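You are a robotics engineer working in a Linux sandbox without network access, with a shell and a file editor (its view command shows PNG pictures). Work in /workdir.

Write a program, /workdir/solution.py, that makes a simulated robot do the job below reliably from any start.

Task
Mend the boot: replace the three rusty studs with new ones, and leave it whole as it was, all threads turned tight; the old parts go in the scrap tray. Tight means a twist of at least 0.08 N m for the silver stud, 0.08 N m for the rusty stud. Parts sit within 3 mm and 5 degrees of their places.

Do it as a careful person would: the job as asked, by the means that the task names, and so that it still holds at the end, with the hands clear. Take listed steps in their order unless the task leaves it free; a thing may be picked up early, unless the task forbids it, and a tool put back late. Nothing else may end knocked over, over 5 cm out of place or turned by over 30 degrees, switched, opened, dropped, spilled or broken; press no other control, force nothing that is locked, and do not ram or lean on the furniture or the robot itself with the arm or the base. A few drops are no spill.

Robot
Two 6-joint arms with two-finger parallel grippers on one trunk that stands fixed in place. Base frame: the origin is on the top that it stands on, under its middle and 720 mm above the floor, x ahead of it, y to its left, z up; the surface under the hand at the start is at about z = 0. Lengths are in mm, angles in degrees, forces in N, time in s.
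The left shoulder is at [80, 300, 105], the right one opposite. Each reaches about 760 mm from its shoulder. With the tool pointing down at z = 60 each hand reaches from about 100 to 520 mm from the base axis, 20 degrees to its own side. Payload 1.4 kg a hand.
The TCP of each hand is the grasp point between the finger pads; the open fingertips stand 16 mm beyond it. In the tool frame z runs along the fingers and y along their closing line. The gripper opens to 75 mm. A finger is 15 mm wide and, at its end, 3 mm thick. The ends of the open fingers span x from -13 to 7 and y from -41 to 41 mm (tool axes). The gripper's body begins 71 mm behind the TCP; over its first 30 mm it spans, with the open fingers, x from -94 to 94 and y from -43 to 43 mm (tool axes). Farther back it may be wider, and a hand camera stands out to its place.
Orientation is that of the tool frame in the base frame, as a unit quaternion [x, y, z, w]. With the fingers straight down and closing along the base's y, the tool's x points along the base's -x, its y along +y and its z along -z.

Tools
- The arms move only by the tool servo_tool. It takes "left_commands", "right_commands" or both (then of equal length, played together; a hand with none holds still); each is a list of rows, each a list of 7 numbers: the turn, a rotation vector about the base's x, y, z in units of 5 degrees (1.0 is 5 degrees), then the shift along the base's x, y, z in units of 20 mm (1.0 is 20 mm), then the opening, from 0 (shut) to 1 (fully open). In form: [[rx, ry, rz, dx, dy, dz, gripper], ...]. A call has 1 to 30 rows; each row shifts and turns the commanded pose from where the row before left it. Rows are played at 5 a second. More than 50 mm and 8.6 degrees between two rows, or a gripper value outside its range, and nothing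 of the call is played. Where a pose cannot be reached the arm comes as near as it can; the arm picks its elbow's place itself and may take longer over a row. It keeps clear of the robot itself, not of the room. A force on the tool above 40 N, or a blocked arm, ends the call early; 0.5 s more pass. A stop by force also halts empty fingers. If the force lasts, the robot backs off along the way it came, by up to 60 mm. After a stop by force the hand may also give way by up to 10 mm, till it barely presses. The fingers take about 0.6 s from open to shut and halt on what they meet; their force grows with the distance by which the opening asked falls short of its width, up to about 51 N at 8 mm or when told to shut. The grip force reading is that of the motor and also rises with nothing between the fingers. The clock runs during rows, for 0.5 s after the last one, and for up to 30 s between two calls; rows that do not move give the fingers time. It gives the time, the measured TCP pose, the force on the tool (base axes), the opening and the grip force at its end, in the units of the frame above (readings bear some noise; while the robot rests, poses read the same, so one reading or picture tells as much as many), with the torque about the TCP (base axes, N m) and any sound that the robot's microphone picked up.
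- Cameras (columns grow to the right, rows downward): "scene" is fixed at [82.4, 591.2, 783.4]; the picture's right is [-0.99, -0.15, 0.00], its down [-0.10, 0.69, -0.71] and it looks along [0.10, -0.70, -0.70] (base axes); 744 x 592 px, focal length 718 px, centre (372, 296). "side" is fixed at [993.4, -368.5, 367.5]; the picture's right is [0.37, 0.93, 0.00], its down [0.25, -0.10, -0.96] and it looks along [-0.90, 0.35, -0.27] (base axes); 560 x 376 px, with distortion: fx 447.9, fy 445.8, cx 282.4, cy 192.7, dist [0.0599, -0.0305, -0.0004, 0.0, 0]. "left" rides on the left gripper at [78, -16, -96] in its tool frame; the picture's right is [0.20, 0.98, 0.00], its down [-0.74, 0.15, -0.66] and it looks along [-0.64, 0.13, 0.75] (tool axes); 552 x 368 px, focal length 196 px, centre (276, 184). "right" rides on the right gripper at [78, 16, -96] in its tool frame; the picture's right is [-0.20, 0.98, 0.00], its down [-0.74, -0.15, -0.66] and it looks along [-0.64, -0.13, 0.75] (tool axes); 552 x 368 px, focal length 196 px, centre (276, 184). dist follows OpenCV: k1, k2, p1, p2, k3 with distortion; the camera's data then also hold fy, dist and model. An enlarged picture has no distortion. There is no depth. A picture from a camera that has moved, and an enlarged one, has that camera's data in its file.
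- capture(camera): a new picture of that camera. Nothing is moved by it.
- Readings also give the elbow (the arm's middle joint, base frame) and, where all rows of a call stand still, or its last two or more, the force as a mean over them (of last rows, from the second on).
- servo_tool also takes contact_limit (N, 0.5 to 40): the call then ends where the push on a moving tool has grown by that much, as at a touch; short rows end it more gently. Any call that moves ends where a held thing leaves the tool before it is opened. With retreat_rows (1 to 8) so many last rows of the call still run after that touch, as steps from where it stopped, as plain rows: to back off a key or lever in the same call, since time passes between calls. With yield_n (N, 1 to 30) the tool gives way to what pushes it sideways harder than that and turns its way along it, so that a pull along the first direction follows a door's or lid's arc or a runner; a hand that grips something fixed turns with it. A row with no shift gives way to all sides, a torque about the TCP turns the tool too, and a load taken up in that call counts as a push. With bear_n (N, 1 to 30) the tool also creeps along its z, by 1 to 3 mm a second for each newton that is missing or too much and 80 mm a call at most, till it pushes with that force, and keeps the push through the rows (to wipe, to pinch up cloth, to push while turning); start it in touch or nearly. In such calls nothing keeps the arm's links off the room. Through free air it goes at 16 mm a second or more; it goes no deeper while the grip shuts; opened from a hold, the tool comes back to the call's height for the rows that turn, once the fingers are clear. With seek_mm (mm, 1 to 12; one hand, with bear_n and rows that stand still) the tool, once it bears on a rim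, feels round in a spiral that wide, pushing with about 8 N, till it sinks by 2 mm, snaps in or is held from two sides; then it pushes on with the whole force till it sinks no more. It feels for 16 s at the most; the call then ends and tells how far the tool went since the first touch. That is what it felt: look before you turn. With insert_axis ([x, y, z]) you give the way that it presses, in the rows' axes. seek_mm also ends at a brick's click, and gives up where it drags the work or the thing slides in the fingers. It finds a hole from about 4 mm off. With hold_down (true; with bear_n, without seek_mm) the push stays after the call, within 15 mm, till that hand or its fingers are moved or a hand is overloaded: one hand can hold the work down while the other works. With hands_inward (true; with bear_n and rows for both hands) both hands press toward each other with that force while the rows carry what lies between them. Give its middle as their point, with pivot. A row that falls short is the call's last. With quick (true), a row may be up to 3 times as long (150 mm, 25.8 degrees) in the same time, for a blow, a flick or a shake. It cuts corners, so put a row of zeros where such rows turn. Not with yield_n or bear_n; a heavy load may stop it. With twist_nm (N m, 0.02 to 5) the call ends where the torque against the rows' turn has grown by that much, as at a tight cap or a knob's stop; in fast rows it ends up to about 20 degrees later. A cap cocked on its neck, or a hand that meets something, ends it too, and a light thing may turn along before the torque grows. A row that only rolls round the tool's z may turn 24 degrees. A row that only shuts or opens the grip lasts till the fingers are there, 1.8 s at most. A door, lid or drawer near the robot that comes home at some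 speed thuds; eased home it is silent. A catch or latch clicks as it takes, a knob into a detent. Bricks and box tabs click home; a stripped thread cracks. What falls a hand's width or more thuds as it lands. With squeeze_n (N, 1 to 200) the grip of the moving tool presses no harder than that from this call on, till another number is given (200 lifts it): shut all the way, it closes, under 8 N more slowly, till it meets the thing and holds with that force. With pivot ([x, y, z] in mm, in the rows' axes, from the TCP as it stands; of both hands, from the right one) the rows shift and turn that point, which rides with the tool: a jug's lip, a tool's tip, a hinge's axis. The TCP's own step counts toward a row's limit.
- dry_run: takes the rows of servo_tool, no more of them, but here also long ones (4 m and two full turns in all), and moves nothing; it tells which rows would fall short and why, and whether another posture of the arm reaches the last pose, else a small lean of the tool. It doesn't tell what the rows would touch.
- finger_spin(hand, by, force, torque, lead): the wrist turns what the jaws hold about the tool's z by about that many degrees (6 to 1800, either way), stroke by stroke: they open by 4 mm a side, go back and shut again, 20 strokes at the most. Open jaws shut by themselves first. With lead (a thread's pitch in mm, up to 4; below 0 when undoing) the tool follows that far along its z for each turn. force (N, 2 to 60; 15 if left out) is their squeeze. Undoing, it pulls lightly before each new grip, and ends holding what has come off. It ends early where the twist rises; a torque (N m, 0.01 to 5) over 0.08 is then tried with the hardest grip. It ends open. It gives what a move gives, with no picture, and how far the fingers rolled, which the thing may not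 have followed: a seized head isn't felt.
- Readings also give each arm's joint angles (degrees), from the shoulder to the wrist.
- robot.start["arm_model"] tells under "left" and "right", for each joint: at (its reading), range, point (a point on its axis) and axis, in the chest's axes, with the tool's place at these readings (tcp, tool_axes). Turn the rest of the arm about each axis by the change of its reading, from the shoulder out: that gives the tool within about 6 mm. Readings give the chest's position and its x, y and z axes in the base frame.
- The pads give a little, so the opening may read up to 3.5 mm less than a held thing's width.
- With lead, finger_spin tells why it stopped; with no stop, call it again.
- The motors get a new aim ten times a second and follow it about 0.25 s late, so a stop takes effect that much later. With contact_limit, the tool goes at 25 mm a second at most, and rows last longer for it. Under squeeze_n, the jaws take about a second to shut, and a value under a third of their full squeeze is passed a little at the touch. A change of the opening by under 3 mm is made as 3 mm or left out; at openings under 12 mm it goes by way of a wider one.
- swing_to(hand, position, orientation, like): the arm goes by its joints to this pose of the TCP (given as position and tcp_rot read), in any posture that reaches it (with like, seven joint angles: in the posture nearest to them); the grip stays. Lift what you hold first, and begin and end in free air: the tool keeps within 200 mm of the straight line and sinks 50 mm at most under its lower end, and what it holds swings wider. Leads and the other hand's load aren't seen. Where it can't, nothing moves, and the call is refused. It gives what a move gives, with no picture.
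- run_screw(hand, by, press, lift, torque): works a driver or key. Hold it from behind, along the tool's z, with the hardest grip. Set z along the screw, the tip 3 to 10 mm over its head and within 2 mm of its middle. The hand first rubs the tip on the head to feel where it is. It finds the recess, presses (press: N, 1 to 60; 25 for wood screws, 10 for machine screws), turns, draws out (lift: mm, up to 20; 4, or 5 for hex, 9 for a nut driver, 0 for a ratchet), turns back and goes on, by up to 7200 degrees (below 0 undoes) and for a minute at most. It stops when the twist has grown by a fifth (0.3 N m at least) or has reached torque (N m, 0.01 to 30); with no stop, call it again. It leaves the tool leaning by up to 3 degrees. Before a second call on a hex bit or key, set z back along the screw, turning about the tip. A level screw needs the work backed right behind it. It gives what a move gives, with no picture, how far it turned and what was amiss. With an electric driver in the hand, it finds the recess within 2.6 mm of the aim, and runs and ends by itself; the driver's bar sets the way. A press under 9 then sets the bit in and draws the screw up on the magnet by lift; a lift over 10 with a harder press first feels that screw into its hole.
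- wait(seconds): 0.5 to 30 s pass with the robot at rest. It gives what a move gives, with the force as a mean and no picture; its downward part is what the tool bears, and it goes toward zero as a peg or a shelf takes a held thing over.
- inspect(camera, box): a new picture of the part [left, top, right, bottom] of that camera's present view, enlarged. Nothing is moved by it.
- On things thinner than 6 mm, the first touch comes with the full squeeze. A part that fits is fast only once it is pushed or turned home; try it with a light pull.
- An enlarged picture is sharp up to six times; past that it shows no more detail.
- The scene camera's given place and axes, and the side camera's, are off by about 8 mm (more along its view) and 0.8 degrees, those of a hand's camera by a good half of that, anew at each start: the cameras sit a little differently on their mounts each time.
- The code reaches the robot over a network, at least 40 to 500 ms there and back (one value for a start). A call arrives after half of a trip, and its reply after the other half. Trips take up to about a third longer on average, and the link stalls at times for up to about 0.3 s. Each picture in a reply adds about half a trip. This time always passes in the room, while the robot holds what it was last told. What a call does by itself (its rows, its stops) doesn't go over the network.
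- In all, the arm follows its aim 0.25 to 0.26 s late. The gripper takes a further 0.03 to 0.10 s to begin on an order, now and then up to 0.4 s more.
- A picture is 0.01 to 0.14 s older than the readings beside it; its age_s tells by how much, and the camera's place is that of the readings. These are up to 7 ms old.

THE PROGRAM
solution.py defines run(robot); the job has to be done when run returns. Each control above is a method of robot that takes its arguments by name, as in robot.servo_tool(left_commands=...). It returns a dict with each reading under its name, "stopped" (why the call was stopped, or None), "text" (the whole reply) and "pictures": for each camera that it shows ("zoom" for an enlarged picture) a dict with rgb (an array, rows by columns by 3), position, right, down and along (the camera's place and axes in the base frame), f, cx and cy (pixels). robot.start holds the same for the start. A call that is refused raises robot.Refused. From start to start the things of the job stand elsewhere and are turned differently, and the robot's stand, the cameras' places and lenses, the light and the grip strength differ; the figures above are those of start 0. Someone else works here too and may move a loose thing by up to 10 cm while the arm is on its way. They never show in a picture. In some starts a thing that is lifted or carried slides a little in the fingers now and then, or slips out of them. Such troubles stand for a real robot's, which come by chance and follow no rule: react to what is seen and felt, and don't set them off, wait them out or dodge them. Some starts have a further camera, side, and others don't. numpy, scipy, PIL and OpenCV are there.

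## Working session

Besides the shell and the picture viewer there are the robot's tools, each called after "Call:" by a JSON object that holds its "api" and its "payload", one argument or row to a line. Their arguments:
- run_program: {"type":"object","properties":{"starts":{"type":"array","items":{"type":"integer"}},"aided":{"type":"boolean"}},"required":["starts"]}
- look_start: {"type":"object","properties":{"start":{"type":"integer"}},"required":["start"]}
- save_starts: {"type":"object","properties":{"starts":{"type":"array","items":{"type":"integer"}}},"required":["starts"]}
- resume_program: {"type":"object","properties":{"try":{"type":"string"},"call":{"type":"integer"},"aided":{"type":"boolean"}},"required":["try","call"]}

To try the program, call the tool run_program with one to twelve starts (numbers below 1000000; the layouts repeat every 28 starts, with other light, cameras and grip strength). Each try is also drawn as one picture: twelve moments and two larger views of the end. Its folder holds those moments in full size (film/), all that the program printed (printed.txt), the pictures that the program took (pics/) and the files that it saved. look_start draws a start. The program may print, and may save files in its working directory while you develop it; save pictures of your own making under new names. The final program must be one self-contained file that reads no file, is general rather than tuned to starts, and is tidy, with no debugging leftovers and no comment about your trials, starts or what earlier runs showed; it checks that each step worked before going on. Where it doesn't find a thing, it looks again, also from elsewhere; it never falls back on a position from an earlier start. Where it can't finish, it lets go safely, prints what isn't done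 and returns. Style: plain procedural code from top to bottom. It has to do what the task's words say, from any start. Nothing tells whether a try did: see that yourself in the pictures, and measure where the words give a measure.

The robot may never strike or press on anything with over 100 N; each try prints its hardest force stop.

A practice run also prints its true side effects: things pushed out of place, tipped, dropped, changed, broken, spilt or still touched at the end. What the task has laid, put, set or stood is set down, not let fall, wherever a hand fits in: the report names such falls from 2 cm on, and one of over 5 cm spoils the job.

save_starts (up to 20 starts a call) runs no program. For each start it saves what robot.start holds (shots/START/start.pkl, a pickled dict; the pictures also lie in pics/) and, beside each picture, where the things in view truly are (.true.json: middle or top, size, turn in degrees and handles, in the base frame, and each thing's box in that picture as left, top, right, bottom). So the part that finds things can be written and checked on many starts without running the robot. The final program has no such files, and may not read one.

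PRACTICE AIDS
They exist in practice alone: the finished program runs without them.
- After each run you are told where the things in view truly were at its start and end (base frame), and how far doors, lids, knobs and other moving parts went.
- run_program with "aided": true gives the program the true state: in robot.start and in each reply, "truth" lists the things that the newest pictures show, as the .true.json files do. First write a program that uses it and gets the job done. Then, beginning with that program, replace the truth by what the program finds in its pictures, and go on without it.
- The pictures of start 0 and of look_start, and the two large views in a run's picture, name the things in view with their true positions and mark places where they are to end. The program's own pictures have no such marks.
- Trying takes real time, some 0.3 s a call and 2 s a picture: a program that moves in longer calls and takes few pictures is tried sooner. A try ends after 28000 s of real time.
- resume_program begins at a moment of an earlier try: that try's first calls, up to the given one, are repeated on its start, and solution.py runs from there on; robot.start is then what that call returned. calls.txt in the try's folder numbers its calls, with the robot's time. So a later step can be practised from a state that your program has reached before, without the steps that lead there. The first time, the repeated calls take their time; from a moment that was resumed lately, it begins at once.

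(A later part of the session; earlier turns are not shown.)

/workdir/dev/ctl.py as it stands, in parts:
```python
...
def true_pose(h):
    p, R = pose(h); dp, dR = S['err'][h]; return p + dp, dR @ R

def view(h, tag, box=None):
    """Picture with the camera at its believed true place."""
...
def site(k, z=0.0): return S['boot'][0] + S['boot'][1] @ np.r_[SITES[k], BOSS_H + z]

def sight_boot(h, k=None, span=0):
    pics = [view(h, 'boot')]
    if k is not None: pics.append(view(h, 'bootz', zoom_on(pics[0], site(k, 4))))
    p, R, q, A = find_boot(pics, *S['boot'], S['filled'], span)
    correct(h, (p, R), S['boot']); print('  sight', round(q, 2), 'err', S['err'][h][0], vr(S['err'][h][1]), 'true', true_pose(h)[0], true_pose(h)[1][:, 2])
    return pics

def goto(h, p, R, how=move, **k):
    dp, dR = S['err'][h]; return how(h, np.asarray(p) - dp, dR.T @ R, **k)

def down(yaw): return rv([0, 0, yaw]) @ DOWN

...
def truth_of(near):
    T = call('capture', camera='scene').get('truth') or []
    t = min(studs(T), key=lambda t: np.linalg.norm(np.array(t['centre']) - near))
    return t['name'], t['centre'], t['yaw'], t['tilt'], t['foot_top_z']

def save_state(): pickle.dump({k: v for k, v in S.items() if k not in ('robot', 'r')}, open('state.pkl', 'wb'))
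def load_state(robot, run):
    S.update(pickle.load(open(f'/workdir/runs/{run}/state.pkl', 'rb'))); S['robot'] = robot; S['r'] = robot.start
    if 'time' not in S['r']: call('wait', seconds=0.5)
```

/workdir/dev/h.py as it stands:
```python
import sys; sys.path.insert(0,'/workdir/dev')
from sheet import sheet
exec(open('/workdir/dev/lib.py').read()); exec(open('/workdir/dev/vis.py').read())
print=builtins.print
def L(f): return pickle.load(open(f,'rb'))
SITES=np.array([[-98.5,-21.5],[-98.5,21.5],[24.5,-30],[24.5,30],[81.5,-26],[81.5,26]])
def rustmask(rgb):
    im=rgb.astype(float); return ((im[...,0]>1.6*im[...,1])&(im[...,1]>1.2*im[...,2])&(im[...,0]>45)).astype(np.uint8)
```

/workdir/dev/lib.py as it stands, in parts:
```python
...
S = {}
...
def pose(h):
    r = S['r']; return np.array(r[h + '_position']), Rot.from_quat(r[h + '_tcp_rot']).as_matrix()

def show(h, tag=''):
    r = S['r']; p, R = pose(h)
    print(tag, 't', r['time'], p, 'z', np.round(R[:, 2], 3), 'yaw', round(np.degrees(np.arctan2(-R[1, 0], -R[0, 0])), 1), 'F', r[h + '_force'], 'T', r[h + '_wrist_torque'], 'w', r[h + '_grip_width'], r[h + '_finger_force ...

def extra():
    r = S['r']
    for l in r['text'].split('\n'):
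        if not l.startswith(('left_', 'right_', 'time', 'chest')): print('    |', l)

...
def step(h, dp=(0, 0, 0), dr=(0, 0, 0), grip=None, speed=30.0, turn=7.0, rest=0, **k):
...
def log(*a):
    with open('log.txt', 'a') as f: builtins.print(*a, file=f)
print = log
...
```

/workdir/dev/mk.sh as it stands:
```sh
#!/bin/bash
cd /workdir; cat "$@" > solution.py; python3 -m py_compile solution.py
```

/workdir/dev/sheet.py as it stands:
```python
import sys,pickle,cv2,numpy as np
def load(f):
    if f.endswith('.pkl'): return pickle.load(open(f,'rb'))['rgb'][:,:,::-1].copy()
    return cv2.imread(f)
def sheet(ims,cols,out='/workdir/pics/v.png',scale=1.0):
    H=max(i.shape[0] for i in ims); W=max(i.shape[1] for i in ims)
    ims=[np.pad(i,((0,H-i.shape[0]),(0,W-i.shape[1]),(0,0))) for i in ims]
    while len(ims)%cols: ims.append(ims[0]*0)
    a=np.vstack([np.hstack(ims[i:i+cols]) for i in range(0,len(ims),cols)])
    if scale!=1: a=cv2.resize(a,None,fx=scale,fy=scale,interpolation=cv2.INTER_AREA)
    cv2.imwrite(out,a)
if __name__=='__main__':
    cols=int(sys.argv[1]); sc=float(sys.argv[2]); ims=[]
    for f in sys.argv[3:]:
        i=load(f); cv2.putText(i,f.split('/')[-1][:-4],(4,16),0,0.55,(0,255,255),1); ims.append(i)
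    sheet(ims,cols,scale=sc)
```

```bash
cd /workdir/dev
cat > e6.py <<'E'

def yaw_of(R): return np.degrees(np.arctan2(-R[1, 0], -R[0, 0]))

def run(robot):
    load_state(robot, '009_start0'); h = 'right'; k = 4
    step(h, grip=0, rest=3, squeeze_n=200); show(h, 'hard')
    for i in range(8):
        step(h, dr=[0, 0, 15], turn=5); show(h, 'roll')
    print(truth_of(site(k)))
    y0 = 7.0
    for s in range(14):
        step(h, grip=0.4, rest=1)
        R = down(y0); lift = 0.3 * s
        goto(h, site(k, 18 + lift), R, turn=8.5); S['filled'][k] = 2; sight_boot(h)
        goto(h, site(k, 18 + lift), R); 
        step(h, grip=0, rest=3, squeeze_n=25); show(h, 'shut'); view(h, 'shut', [216, 110, 336, 190])
        step(h, dr=[0, 0, 120], dp=[0, 0, 0.3], turn=8); show(h, 'rolled')
        step(h, dp=[0, 0, 3]); show(h, 'pull'); print(truth_of(site(k)))
        if truth_of(site(k))[4][0] > 113.5: break
        step(h, dp=[0, 0, -3])
    save_state()
E
./mk.sh dev/lib.py dev/vis.py dev/ctl.py dev/e6.py
```

```text
(no output)
```

Call:
{"api": "resume_program", "payload": {
  "try": "runs/009_start0",
  "call": 22,
  "aided": true
}}

```text
start 0: the program ran to its end; ended at 233 s after 191 calls; force stops 0; side effects: rusty stud4 is still touched; picture: runs/010_start0/film.png
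truly, at the start (base frame, mm): football boot middle [147.0, 11.0, 57.0], turned -83.0 degrees; silver stud middle [266.0, -432.0, 9.0], turned 24.0 degrees; silver stud middle [157.0, 112.0, 120.0], turned -83.0 degrees; silver stud middle [120.0, -17.0, 120.0], turned -83.0 degrees; silver stud middle [200.0, -413.0, 9.0], turned -180.0 degrees; silver stud middle [264.0, -169.0, 9.0], turned 124.0 degrees; silver stud middle [183.0, -66.0, 120.0], turned -83.0 degrees; rusty stud middle [114.0, 106.0, 120.0], turned -83.0 degrees; rusty stud middle [180.0, -9.0, 120.0], turned -83.0 degrees; rusty stud middle [131.0, -73.0, 120.0], turned -83.0 degrees; scrap tray top [375.0, -305.0, 12.0], turned -90.0 degrees; black right sandal middle [416.0, 310.0, 40.0], turned 136.0 degrees; scrap tray middle [375.0, -305.0, 19.0], turned -90.0 degrees; stud board middle [335.0, -305.0, 9.0], turned -90.0 degrees; pale blue toothbrush middle [415.0, 141.0, 7.0], turned 95.0 degrees; steel pump dish middle [630.0, 292.0, 95.0], slid to -0.0 (shut 0.0, open 6.0)
truly, at the end (base frame, mm): football boot middle [148.0, 11.0, 57.0], turned -82.0 degrees; silver stud middle [266.0, -432.0, 9.0], turned 24.0 degrees; silver stud middle [157.0, 111.0, 120.0], turned -82.0 degrees; silver stud middle [122.0, -17.0, 120.0], turned -82.0 degrees; silver stud middle [200.0, -413.0, 9.0], turned -180.0 degrees; silver stud middle [264.0, -169.0, 9.0], turned 124.0 degrees; silver stud middle [185.0, -67.0, 120.0], turned -82.0 degrees; rusty stud middle [114.0, 106.0, 120.0], turned -82.0 degrees; rusty stud middle [181.0, -9.0, 120.0], turned -82.0 degrees; rusty stud middle [133.0, -73.0, 125.0], turned -114.0 degrees; scrap tray top [375.0, -305.0, 12.0], turned -90.0 degrees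; black right sandal middle [416.0, 310.0, 40.0], turned 136.0 degrees; pale blue toothbrush middle [415.0, 141.0, 7.0], turned 95.0 degrees; steel pump dish middle [630.0, 292.0, 95.0], slid to -0.0 (shut 0.0, open 6.0); steel pump collar middle [630.0, 292.0, 48.0], turned -81.0 degrees; glass pump bottle middle [630.0, 292.0, 40.0], turned -81.0 degrees
truly, parts that move: steel pump dish slides from 0 (shut) to 6 (open) mm: -0 at the start, -0 to -0 on the way, -0 at the end
```

```bash
cd /workdir; sed 's/ q \[.*\]//; s/z \[[^]]*\] //' runs/010*/log.txt | grep -v sight | cut -c1-200
```

```text
hard t 20.6 [121.6 -66.2 136.1] yaw 8.1 F [0.8, 1.3, 2.0] T [-0.02, 0.01, 0.01] w 18.0 46.3 None
roll t 21.7 [121.3 -66.8 135.6] yaw 21.4 F [-2.3, -2.5, -0.4] T [-0.05, -0.08, -0.17] w 18.0 46.0 None
roll t 22.9 [121.1 -66.4 135.3] yaw 37.2 F [-0.9, -0.3, 1.9] T [-0.05, -0.09, -0.07] w 18.0 46.2 None
roll t 24.1 [121.3 -67.2 135. ] yaw 52.1 F [0.0, -1.1, -0.1] T [0.06, -0.1, -0.04] w 18.0 46.0 None
roll t 25.2 [121.3 -67.  134.6] yaw 66.9 F [-1.7, -1.3, -0.2] T [-0.01, -0.17, -0.06] w 18.0 45.8 None
roll t 26.4 [121.3 -66.8 134.3] yaw 82.2 F [-1.5, -2.0, -0.5] T [0.07, -0.24, -0.04] w 18.0 46.3 None
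roll t 27.6 [121.1 -66.8 134.1] yaw 96.9 F [0.1, -3.2, 0.3] T [0.13, -0.19, -0.02] w 18.0 46.2 None
roll t 28.8 [121.5 -65.8 133.7] yaw 111.9 F [-0.3, 1.8, 0.2] T [0.12, -0.22, -0.01] w 18.3 46.5 None
roll t 29.9 [121.4 -65.8 133.5] yaw 126.5 F [-1.0, 0.7, 0.3] T [0.22, -0.3, -0.08] w 18.3 47.0 None
('rusty stud', [131.0, -73.0, 121.0], 31.0, 1, [108.0, 133.0])
shut t 39.0 [124.7 -65.9 136.4] yaw 8.0 F [0.1, 2.4, 0.1] T [-0.11, -0.03, 0.02] w 18.3 25.0 None
rolled t 42.6 [120.5 -64.1 134.2] yaw 126.3 F [-1.4, 2.6, 0.5] T [0.02, -0.08, -0.02] w 16.7 16.1 None
pull t 43.9 [120.  -64.3 134.5] yaw 126.8 F [-1.0, 0.2, -2.8] T [0.11, -0.04, -0.04] w 16.5 24.5 None
('rusty stud', [131.0, -73.0, 121.0], 125.0, 0, [108.0, 133.0])
shut t 54.0 [123.9 -66.2 136.1] yaw 7.8 F [0.5, 1.6, 2.1] T [-0.02, -0.01, 0.02] w 16.3 23.4 None
rolled t 57.6 [120.9 -64.9 134.2] yaw 126.2 F [-0.2, 2.6, 0.3] T [0.11, -0.13, -0.07] w 16.5 24.5 None
pull t 58.4 [120.7 -65.3 134.3] yaw 126.2 F [-1.7, -0.5, -1.9] T [0.13, -0.13, -0.03] w 16.5 24.8 None
('rusty stud', [131.0, -73.0, 121.0], -116.0, 0, [109.0, 134.0])
shut t 69.1 [124.1 -66.  137.5] yaw 7.8 F [-0.1, 1.2, 2.4] T [-0.1, -0.02, -0.05] w 16.1 24.0 None
rolled t 72.8 [120.5 -64.5 135.1] yaw 126.6 F [-0.4, 1.7, 0.6] T [0.13, -0.2, -0.07] w 16.3 24.8 None
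pull t 73.6 [120.5 -64.8 135.3] yaw 126.6 F [-0.5, 0.6, -3.7] T [0.15, -0.14, -0.07] w 16.3 25.0 None
('rusty stud', [131.0, -73.0, 122.0], 5.0, 0, [109.0, 134.0])
shut t 83.1 [123.  -66.2 137.1] yaw 7.6 F [-0.4, 1.8, 1.5] T [-0.11, -0.01, 0.01] w 16.3 23.5 None
rolled t 86.8 [121.9 -66.2 134.8] yaw 125.8 F [-0.2, 0.4, -0.6] T [0.13, -0.22, -0.06] w 16.5 24.8 None
pull t 87.5 [122.1 -66.3 134.9] yaw 125.8 F [-0.6, -0.5, -2.7] T [0.1, -0.11, -0.06] w 16.5 25.1 None
('rusty stud', [132.0, -73.0, 122.0], 124.0, 0, [109.0, 134.0])
shut t 97.4 [123.  -66.  138.8] yaw 8.1 F [1.0, 2.2, 1.3] T [-0.1, 0.05, 0.0] w 16.3 23.4 None
rolled t 101.1 [121.8 -65.5 136.3] yaw 126.5 F [-0.1, 1.4, 0.7] T [0.09, -0.18, -0.08] w 16.3 23.6 None
pull t 101.9 [121.2 -65.9 136.7] yaw 126.8 F [-1.1, -0.2, -1.6] T [0.09, -0.04, -0.03] w 16.3 23.9 None
('rusty stud', [132.0, -73.0, 122.0], -114.0, 0, [110.0, 135.0])
shut t 111.3 [124.1 -66.5 138.3] yaw 8.1 F [-0.7, 2.3, 0.9] T [-0.04, -0.01, 0.03] w 16.3 22.8 None
rolled t 115.0 [121.6 -65.2 135.9] yaw 126.3 F [-0.4, 2.8, 0.3] T [0.02, -0.01, -0.06] w 16.5 23.6 None
pull t 115.8 [121.8 -65.9 136.1] yaw 126.3 F [0.5, -0.2, -2.8] T [0.13, -0.04, -0.06] w 16.5 22.9 None
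('rusty stud', [132.0, -73.0, 123.0], 5.0, 0, [110.0, 135.0])
shut t 125.7 [123.1 -66.1 138. ] yaw 8.2 F [0.8, 1.5, 0.7] T [-0.01, 0.02, 0.03] w 16.3 23.6 None
rolled t 129.4 [121.6 -65.9 135.6] yaw 126.9 F [-0.5, -0.8, -0.3] T [0.12, -0.27, -0.07] w 16.5 25.0 None
pull t 130.2 [121.6 -66.  135.8] yaw 126.9 F [0.6, -0.5, -3.6] T [0.14, -0.16, -0.04] w 16.5 24.6 None
('rusty stud', [132.0, -73.0, 123.0], 125.0, 1, [110.0, 135.0])
shut t 140.2 [123.1 -66.1 138.4] yaw 8.2 F [0.5, 1.6, 0.3] T [-0.07, -0.04, 0.01] w 16.3 23.2 None
rolled t 143.9 [121.4 -66.  136.3] yaw 126.4 F [-1.2, 0.6, 0.1] T [0.23, -0.27, -0.05] w 16.5 24.7 None
pull t 144.7 [121.5 -66.2 136.4] yaw 126.4 F [0.4, -2.0, -4.0] T [0.16, -0.12, -0.02] w 16.5 24.7 None
('rusty stud', [132.0, -73.0, 123.0], -116.0, 0, [111.0, 136.0])
shut t 153.8 [124.  -66.5 138.7] yaw 8.0 F [0.1, 2.4, 1.4] T [-0.08, -0.04, 0.03] w 16.3 23.1 None
rolled t 157.5 [122.2 -66.  136.5] yaw 125.9 F [-0.5, -0.1, -0.5] T [0.17, -0.2, -0.08] w 16.5 24.0 None
pull t 158.2 [122.2 -66.1 136.6] yaw 126.0 F [-1.2, -1.4, -3.4] T [0.15, -0.13, -0.04] w 16.5 24.4 None
('rusty stud', [132.0, -73.0, 124.0], 4.0, 0, [111.0, 136.0])
shut t 168.4 [124.4 -66.3 139.7] yaw 8.1 F [0.9, 0.8, 0.9] T [-0.08, -0.07, -0.02] w 16.3 23.9 None
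rolled t 172.1 [122.1 -65.3 137.5] yaw 127.1 F [-0.8, 1.6, 1.0] T [0.12, -0.08, -0.05] w 16.3 24.5 None
pull t 172.9 [122.  -65.6 137.7] yaw 127.1 F [-0.1, 0.0, -2.9] T [0.18, -0.06, -0.05] w 16.3 24.1 None
('rusty stud', [133.0, -73.0, 124.0], 126.0, 0, [111.0, 136.0])
shut t 184.5 [125.1 -66.6 139.7] yaw 8.7 F [-0.5, 0.8, -0.3] T [-0.03, 0.01, -0.01] w 16.3 23.7 None
rolled t 188.2 [123.2 -66.  137.9] yaw 127.8 F [-1.2, 3.3, -0.7] T [0.1, -0.14, -0.05] w 16.5 24.9 None
pull t 188.9 [123.3 -66.4 138.1] yaw 127.8 F [-0.8, 1.0, -3.3] T [0.05, -0.11, -0.05] w 16.5 23.7 None
('rusty stud', [133.0, -73.0, 124.0], -114.0, 0, [112.0, 137.0])
shut t 199.3 [125.4 -66.7 139.8] yaw 8.4 F [0.9, 1.1, 0.8] T [-0.03, 0.01, -0.01] w 16.3 24.4 None
rolled t 202.9 [123.4 -66.  137.6] yaw 126.5 F [-1.1, 0.3, 1.2] T [0.22, -0.27, -0.1] w 16.5 24.9 None
pull t 203.7 [123.  -66.1 137.7] yaw 126.6 F [-1.2, 0.5, -2.6] T [0.12, -0.09, -0.03] w 16.5 25.0 None
('rusty stud', [133.0, -73.0, 125.0], 5.0, 0, [112.0, 137.0])
shut t 214.0 [125.7 -66.7 140.4] yaw 8.3 F [1.3, 1.5, 1.4] T [-0.12, 0.0, -0.01] w 16.3 23.9 None
rolled t 217.7 [122.5 -64.9 138.2] yaw 126.9 F [-0.2, 3.5, 1.1] T [0.07, -0.19, -0.09] w 16.3 24.8 None
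pull t 218.5 [122.6 -65.6 138.4] yaw 126.9 F [-0.9, -0.1, -2.2] T [0.14, -0.1, -0.04] w 16.3 24.8 None
('rusty stud', [133.0, -73.0, 125.0], 126.0, 0, [112.0, 137.0])
shut t 227.8 [124.3 -66.6 140.9] yaw 8.7 F [1.3, 0.0, 0.8] T [0.0, 0.0, 0.01] w 16.3 23.3 None
rolled t 231.5 [122.9 -66.2 138.7] yaw 127.3 F [-1.1, 2.6, 0.5] T [0.09, -0.2, -0.08] w 16.3 23.9 None
pull t 232.3 [123.2 -66.7 138.9] yaw 127.2 F [-1.0, 1.6, -1.4] T [0.14, -0.12, -0.06] w 16.3 24.1 None
('rusty stud', [133.0, -73.0, 125.0], -114.0, 0, [113.0, 138.0])
```

```bash
cd /workdir/dev
python3 - <<'E'
s=open('lib.py').read()
a=s.index("def show("); b=s.index("def extra")
s=s[:a]+'''def show(h, tag=''):
    r = S['r']; p, R = true_pose(h) if 'err' in S and h in S['err'] else pose(h)
    print(tag, p.round(1), 'yaw', round(np.degrees(np.arctan2(-R[1, 0], -R[0, 0]))), 'F', r[h + '_force'], 'Tz', r[h + '_wrist_torque'][2], 'w', r[h + '_grip_width'], r[h + '_finger_force'], r['stopped'] or '')

'''+s[b:]
open('lib.py','w').write(s)
E
cat > e7.py <<'E'

def run(robot):
    load_state(robot, '010_start0'); h = 'right'; k = 4
    y0 = 7.0
    for s in range(14, 22):
        step(h, grip=0.4, rest=1)
        R = down(y0); lift = 0.3 * s
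        goto(h, site(k, 18.5 + lift), R, turn=8.5); sight_boot(h)
        goto(h, site(k, 18.5 + lift), R); print('released', truth_of(site(k)))
        step(h, grip=0, rest=3, squeeze_n=25); show(h, 'shut')
        step(h, dr=[0, 0, 120], dp=[0, 0, 1.3], turn=8); show(h, 'rolled'); z = pose(h)[0][2]
        step(h, dp=[0, 0, 6]); show(h, 'pull'); print(truth_of(site(k)))
        if pose(h)[0][2] - z > 3: break
        step(h, dp=[0, 0, -6])
    S['filled'][k] = 0
    step(h, dp=[0, 0, 20]); sight_boot(h, k); show(h, 'up'); print(truth_of(site(k)))
    save_state()
E
./mk.sh dev/lib.py dev/vis.py dev/ctl.py dev/e7.py
```

```text
(no output)
```

Call:
{"api": "resume_program", "payload": {
  "try": "runs/010_start0",
  "call": 191,
  "aided": true
}}

```text
start 0: the program ran to its end; ended at 296 s after 76 calls; force stops 0; side effects: none; picture: runs/011_start0/film.png
truly, at the start (base frame, mm): football boot middle [147.0, 11.0, 57.0], turned -83.0 degrees; silver stud middle [266.0, -432.0, 9.0], turned 24.0 degrees; silver stud middle [157.0, 112.0, 120.0], turned -83.0 degrees; silver stud middle [120.0, -17.0, 120.0], turned -83.0 degrees; silver stud middle [200.0, -413.0, 9.0], turned -180.0 degrees; silver stud middle [264.0, -169.0, 9.0], turned 124.0 degrees; silver stud middle [183.0, -66.0, 120.0], turned -83.0 degrees; rusty stud middle [114.0, 106.0, 120.0], turned -83.0 degrees; rusty stud middle [180.0, -9.0, 120.0], turned -83.0 degrees; rusty stud middle [131.0, -73.0, 120.0], turned -83.0 degrees; scrap tray top [375.0, -305.0, 12.0], turned -90.0 degrees; black right sandal middle [416.0, 310.0, 40.0], turned 136.0 degrees; scrap tray middle [375.0, -305.0, 19.0], turned -90.0 degrees; stud board middle [335.0, -305.0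, 9.0], turned -90.0 degrees; pale blue toothbrush middle [415.0, 141.0, 7.0], turned 95.0 degrees; steel pump dish middle [630.0, 292.0, 95.0], slid to -0.0 (shut 0.0, open 6.0)
truly, at the end (base frame, mm): football boot middle [149.0, 11.0, 57.0], turned -82.0 degrees; silver stud middle [266.0, -432.0, 9.0], turned 24.0 degrees; silver stud middle [157.0, 111.0, 120.0], turned -82.0 degrees; silver stud middle [123.0, -18.0, 120.0], turned -82.0 degrees; silver stud middle [200.0, -413.0, 9.0], turned -180.0 degrees; silver stud middle [264.0, -169.0, 9.0], turned 124.0 degrees; silver stud middle [186.0, -67.0, 120.0], turned -82.0 degrees; rusty stud middle [114.0, 105.0, 120.0], turned -82.0 degrees; rusty stud middle [182.0, -9.0, 120.0], turned -82.0 degrees; rusty stud middle [135.0, -74.0, 126.0], turned -139.0 degrees; scrap tray top [375.0, -305.0, 12.0], turned -90.0 degrees; black right sandal middle [416.0, 310.0, 40.0], turned 136.0 degrees; pale blue toothbrush middle [415.0, 141.0, 7.0], turned 95.0 degrees; steel pump dish middle [630.0, 292.0, 95.0], slid to -0.0 (shut 0.0, open 6.0); steel pump collar middle [630.0, 292.0, 48.0], turned -81.0 degrees; glass pump bottle middle [630.0, 292.0, 40.0], turned -81.0 degrees
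truly, parts that move: steel pump dish slides from 0 (shut) to 6 (open) mm: -0 at the start, -0 to -0 on the way, -0 at the end
```

```bash
cd /workdir; cat runs/011*/log.txt | grep -v sight | cut -c1-200; tail -1 runs/011*/calls.txt; ls runs/011*/*bootz.pkl
```

```text
released ('rusty stud', [133.0, -73.0, 125.0], 5.0, 0, [112.0, 137.0])
shut [131.3 -72.5 137.3] yaw 6 F [1.8, 0.6, 1.3] Tz 0.02 w 16.1 22.9 
rolled [129.1 -71.2 135. ] yaw 125 F [-1.1, 2.5, -0.5] Tz -0.07 w 16.3 24.5 
pull [129.2 -71.7 135.2] yaw 126 F [-0.2, -0.8, -3.4] Tz -0.04 w 16.3 24.5 
('rusty stud', [133.0, -73.0, 125.0], 126.0, 0, [112.0, 137.0])
released ('rusty stud', [133.0, -73.0, 125.0], 126.0, 0, [113.0, 137.0])
shut [130.7 -72.8 137. ] yaw 7 F [-0.2, 2.0, 0.8] Tz -0.01 w 16.3 23.3 
rolled [129.5 -72.3 134.9] yaw 125 F [-0.2, 1.5, -0.7] Tz -0.06 w 16.3 24.3 
pull [129.6 -72.8 135.2] yaw 125 F [-1.9, 0.3, -2.6] Tz -0.06 w 16.3 24.0 
('rusty stud', [133.0, -73.0, 125.0], -114.0, 0, [113.0, 138.0])
released ('rusty stud', [133.0, -73.0, 125.0], -114.0, 0, [113.0, 138.0])
shut [131.  -71.9 137.4] yaw 7 F [1.7, 0.6, 2.2] Tz -0.01 w 16.1 22.9 
rolled [128.7 -70.8 135. ] yaw 126 F [0.5, 1.0, 0.3] Tz -0.07 w 16.3 24.1 
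pull [128.7 -71.1 135.3] yaw 126 F [0.5, -1.9, -3.8] Tz -0.06 w 16.3 24.2 
('rusty stud', [134.0, -74.0, 126.0], 6.0, 0, [113.0, 138.0])
released ('rusty stud', [134.0, -74.0, 126.0], 6.0, 0, [113.0, 138.0])
shut [131.6 -72.7 137.4] yaw 7 F [0.7, 0.9, 1.6] Tz -0.04 w 16.1 22.8 
rolled [128.  -71.1 135. ] yaw 126 F [0.1, 0.5, -0.1] Tz -0.07 w 16.3 24.5 
pull [127.9 -71.3 135.3] yaw 126 F [0.5, -1.8, -5.6] Tz 0.01 w 16.3 24.3 
('rusty stud', [134.0, -74.0, 126.0], 126.0, 0, [113.0, 138.0])
released ('rusty stud', [134.0, -74.0, 126.0], 126.0, 0, [114.0, 138.0])
shut [130.4 -72.4 137.6] yaw 7 F [-0.6, 0.1, 0.5] Tz -0.02 w 16.3 22.6 
rolled [130.8 -67.4 139.7] yaw 126 F [-0.5, -0.5, -0.8] Tz -0.04 w 16.3 22.1 
pull [130.2 -71.  142.5] yaw 126 F [0.6, -1.5, -2.5] Tz 0.02 w 16.3 23.0 
('rusty stud', [136.0, -72.0, 133.0], -114.0, 3, [120.0, 146.0])
released ('rusty stud', [134.0, -74.0, 126.0], -113.0, 0, [114.0, 138.0])
shut [132.  -72.4 138.4] yaw 7 F [1.0, 2.1, 1.4] Tz 0.04 w 16.1 22.9 
rolled [124.3 -53.7 135.6] yaw 120 F [-0.6, 0.0, -0.8] Tz 0.01 w 0.0 0.1 stopped in row 15 (right hand): the held thing left the tool; the commanded pose is now the measured one
pull [123.7 -57.6 139.6] yaw 120 F [-0.7, -0.9, -1.5] Tz -0.01 w 0.0 0.0 
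('rusty stud', [135.0, -74.0, 126.0], -139.0, 0, [114.0, 138.0])
up [120.2 -56.9 160.7] yaw 119 F [0.2, -2.2, -3.3] Tz 0.03 w 0.0 0.1 
('rusty stud', [135.0, -74.0, 126.0], -139.0, 0, [114.0, 138.0])
267 295.6 s capture
runs/011_start0/045_bootz.pkl
```

```bash
cd /workdir; tail -32 runs/011*/calls.txt | awk '{printf "%s:%s:%s ", $1,$2,substr($4,1,3)}'; python3 dev/sheet.py 2 1 runs/011_start0/043_boot.pkl runs/011_start0/045_bootz.pkl
```

```text
236:263.6:ser 237:264.4:ser 238:264.4:cap 239:265.2:ser 240:266.4:ser 241:269.8:ser 242:270.5:ser 243:271.3:ser 244:271.4:cap 245:272.2:ser 246:273.0:ser 247:273.7:ser 248:273.8:cap 249:275.8:ser 250:279.4:ser 251:280.3:ser 252:280.4:cap 253:281.2:ser 254:282.4:ser 255:285.9:ser 256:286.7:ser 257:286.8:cap 258:287.6:ser 259:287.7:cap 260:289.9:ser 261:293.7:ser 262:294.4:ser 263:294.5:cap 264:295.3:ser 265:295.4:cap 266:295.5:ins 267:295.6:cap 
```

View /workdir/pics/v.png

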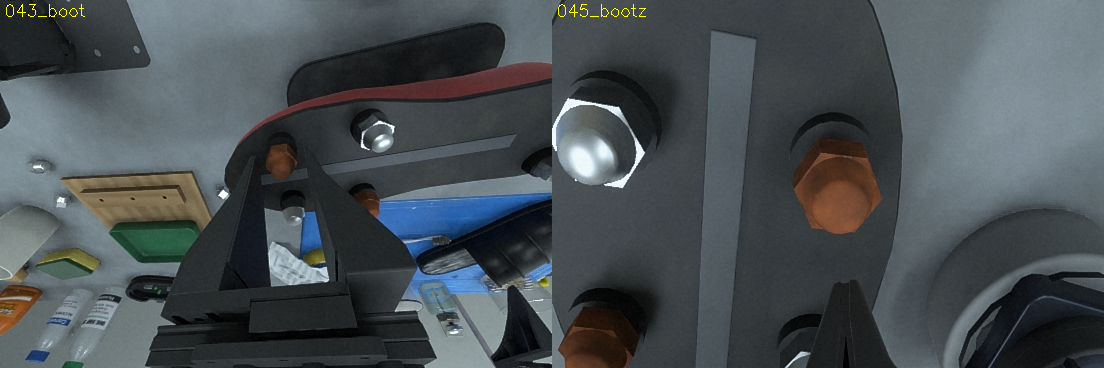

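```bash
cd /workdir; ls; wc -l dev/*; cat dev/lib.py
```

```text
__pycache__
dev
geo.py
mont.py
pics
runs
shots
solution.py
start0
tab.py
   55 dev/ctl.py
   25 dev/e1.py
   26 dev/e2.py
   31 dev/e3.py
   17 dev/e4.py
   19 dev/e5.py
   21 dev/e6.py
   17 dev/e7.py
    8 dev/h.py
  118 dev/lib.py
    2 dev/mk.sh
   16 dev/sheet.py
   16 dev/t1.py
   85 dev/t2.py
   36 dev/t3.py
   11 dev/t4.py
   17 dev/t5.py
   16 dev/t6.py
  191 dev/vis.py
  727 total
import numpy as np, cv2, pickle, os, json
from scipy.spatial.transform import Rotation as Rot
from scipy.optimize import least_squares

DOWN = np.diag([-1.0, 1.0, -1.0])
BASE = {'left': np.array([60.0, 300.0]), 'right': np.array([60.0, -300.0])}
S = {}

def rv(v): return Rot.from_rotvec(np.asarray(v, float), degrees=True).as_matrix()
def vr(R): return Rot.from_matrix(R).as_rotvec(degrees=True)
def unit(v):
    v = np.asarray(v, float); return v / np.linalg.norm(v)

def init(robot, model=None):
    S['robot'] = robot; S['r'] = robot.start; S['n'] = 0
    S['model'] = model or robot.start.get('arm_model')
    S['grip'] = {h: min(1.0, robot.start[h + '_grip_width'] / 75) if h + '_grip_width' in robot.start else 1.0 for h in BASE}

def pose(h):
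    r = S['r']; return np.array(r[h + '_position']), Rot.from_quat(r[h + '_tcp_rot']).as_matrix()

def show(h, tag=''):
    r = S['r']; p, R = true_pose(h) if 'err' in S and h in S['err'] else pose(h)
    print(tag, p.round(1), 'yaw', round(np.degrees(np.arctan2(-R[1, 0], -R[0, 0]))), 'F', r[h + '_force'], 'Tz', r[h + '_wrist_torque'][2], 'w', r[h + '_grip_width'], r[h + '_finger_force'], r['stopped'] or '')

def extra():
    r = S['r']
    for l in r['text'].split('\n'):
        if not l.startswith(('left_', 'right_', 'time', 'chest')): print('    |', l)

def call(name, **k):
    r = getattr(S['robot'], name)(**k)
    if 'time' in r: S['r'] = r
    return r

def fk(h, q):
    m = S['model'][h]; p = np.array(m['tcp']); R = np.array(m['tool_axes']).T
    for j in (6, 5, 4, 3, 1, 0):
        T = rv(unit(m['axis'][j]) * (q[j] - m['at'][j])); p = T @ (p - m['point'][j]) + m['point'][j]; R = T @ R
    return p + [0, 0, 105], R

def ik(h, p, R, q0=None):
    idx = [0, 1, 3, 4, 5, 6]
    az = np.degrees(np.arctan2(p[1] - BASE[h][1], p[0] - BASE[h][0]))
    q0 = np.array([az * (1 if h == 'right' else -1), 15, 0, 90, 60, 90, 0.0]) if q0 is None else np.array(q0, float)
    def res(x):
        q = np.zeros(7); q[idx] = x; a, B = fk(h, q)
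        return np.r_[a - p, 3 * vr(B @ R.T)]
    s = least_squares(res, q0[idx], method='lm'); q = np.zeros(7); q[idx] = s.x
    return q, np.linalg.norm(s.fun)

def azim(h, p): return np.degrees(np.arctan2(p[1] - BASE[h][1], p[0] - BASE[h][0]))

def orient(h, p, roll=0.0, lean=0.0):
    """Tool down, camera toward the arm's base (roll 0), leaning outward."""
    return rv([0, 0, azim(h, p)]) @ rv([0, -lean, 0]) @ rv([0, 0, roll]) @ DOWN

def least_lean(h, p, roll=0.0):
    for lean in range(0, 90, 2):
        q, e = ik(h, p, orient(h, p, roll, lean))
        if e < 0.5 and q[4] < 85: return lean
    return 90

def step(h, dp=(0, 0, 0), dr=(0, 0, 0), grip=None, speed=30.0, turn=7.0, rest=0, **k):
    if grip is not None: S['grip'][h] = grip
    dp = np.asarray(dp, float); dr = np.asarray(dr, float)
    n = max(1, int(np.ceil(max(np.linalg.norm(dp) / speed, np.linalg.norm(dr) / turn))))
    rows = [[*(dr / n / 5), *(dp / n / 20), S['grip'][h]]] * n + [[0] * 6 + [S['grip'][h]]] * rest
    rows = [[float(x) for x in r] for r in rows]
    for i in range(0, len(rows), 30):
        r = call('servo_tool', **{h + '_commands': rows[i:i + 30]}, **k)
        if r['stopped']: break
    return r

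def move(h, p, R=None, tol=1.0, tries=3, **k):
    for i in range(tries):
        p0, R0 = pose(h); dp = np.asarray(p) - p0; dr = vr(R @ R0.T) if R is not None else np.zeros(3)
        if i and np.linalg.norm(dp) < tol and np.linalg.norm(dr) < 0.7: break
        g = 1.0 if i == 0 else 0.8
        r = step(h, g * dp, g * dr, **k)
        if r['stopped']: break
    return S['r']

def snap(cam, tag, box=None):
    r = call('capture', camera=cam) if box is None else call('inspect', camera=cam, box=[int(round(b)) for b in box])
    pic = r['pictures'][cam if box is None else 'zoom']
    d = dict(pic); d['reading'] = {k: v for k, v in S['r'].items() if k not in ('pictures', 'text')}; d['truth'] = r.get('truth'); d['cam'] = cam
    pickle.dump(d, open(f'{tag}.pkl', 'wb'))
    return pic

def project(c, P):
    d = np.asarray(P, float) - c['position']; z = d @ c['along']
    return np.stack([c['cx'] + c['f'] * (d @ c['right']) / z, c['cy'] + c['f'] * (d @ c['down']) / z], -1)

def studs(truth, kind=None):
    return [t for t in truth if t['name'].endswith(' stud') and (kind is None or t['name'].startswith(kind))]

def joints(h): return np.array(S['r'][h + '_joint angles'])

def swing(h, p, R, grip=None, settle=True):
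    """By the joints."""
    if grip is not None: S['grip'][h] = grip
    q0 = joints(h); q1, e = ik(h, p, R, q0)
    path = [fk(h, q0 + (q1 - q0) * t) for t in np.linspace(0, 1, 61)]
    cost = np.cumsum([0] + [max(np.linalg.norm(b[0] - a[0]) / 30, np.linalg.norm(vr(b[1] @ a[1].T)) / 7) for a, b in zip(path, path[1:])])
    n = max(1, int(np.ceil(cost[-1]))); ts = np.interp(np.linspace(0, cost[-1], n + 1), cost, np.linspace(0, 1, 61))
    path = [fk(h, q0 + (q1 - q0) * t) for t in ts]
    rows = [[float(x) for x in [*(vr(b[1] @ a[1].T) / 5), *((b[0] - a[0]) / 20), S['grip'][h]]] for a, b in zip(path, path[1:])]
    for i in range(0, len(rows), 30):
        r = call('servo_tool', **{h + '_commands': rows[i:i + 30]})
        if r['stopped']: return r
    return move(h, p, R, tries=2) if settle else r

import sys, builtins
def log(*a):
    with open('log.txt', 'a') as f: builtins.print(*a, file=f)
print = log
np.set_printoptions(precision=2, suppress=True, linewidth=200)
```

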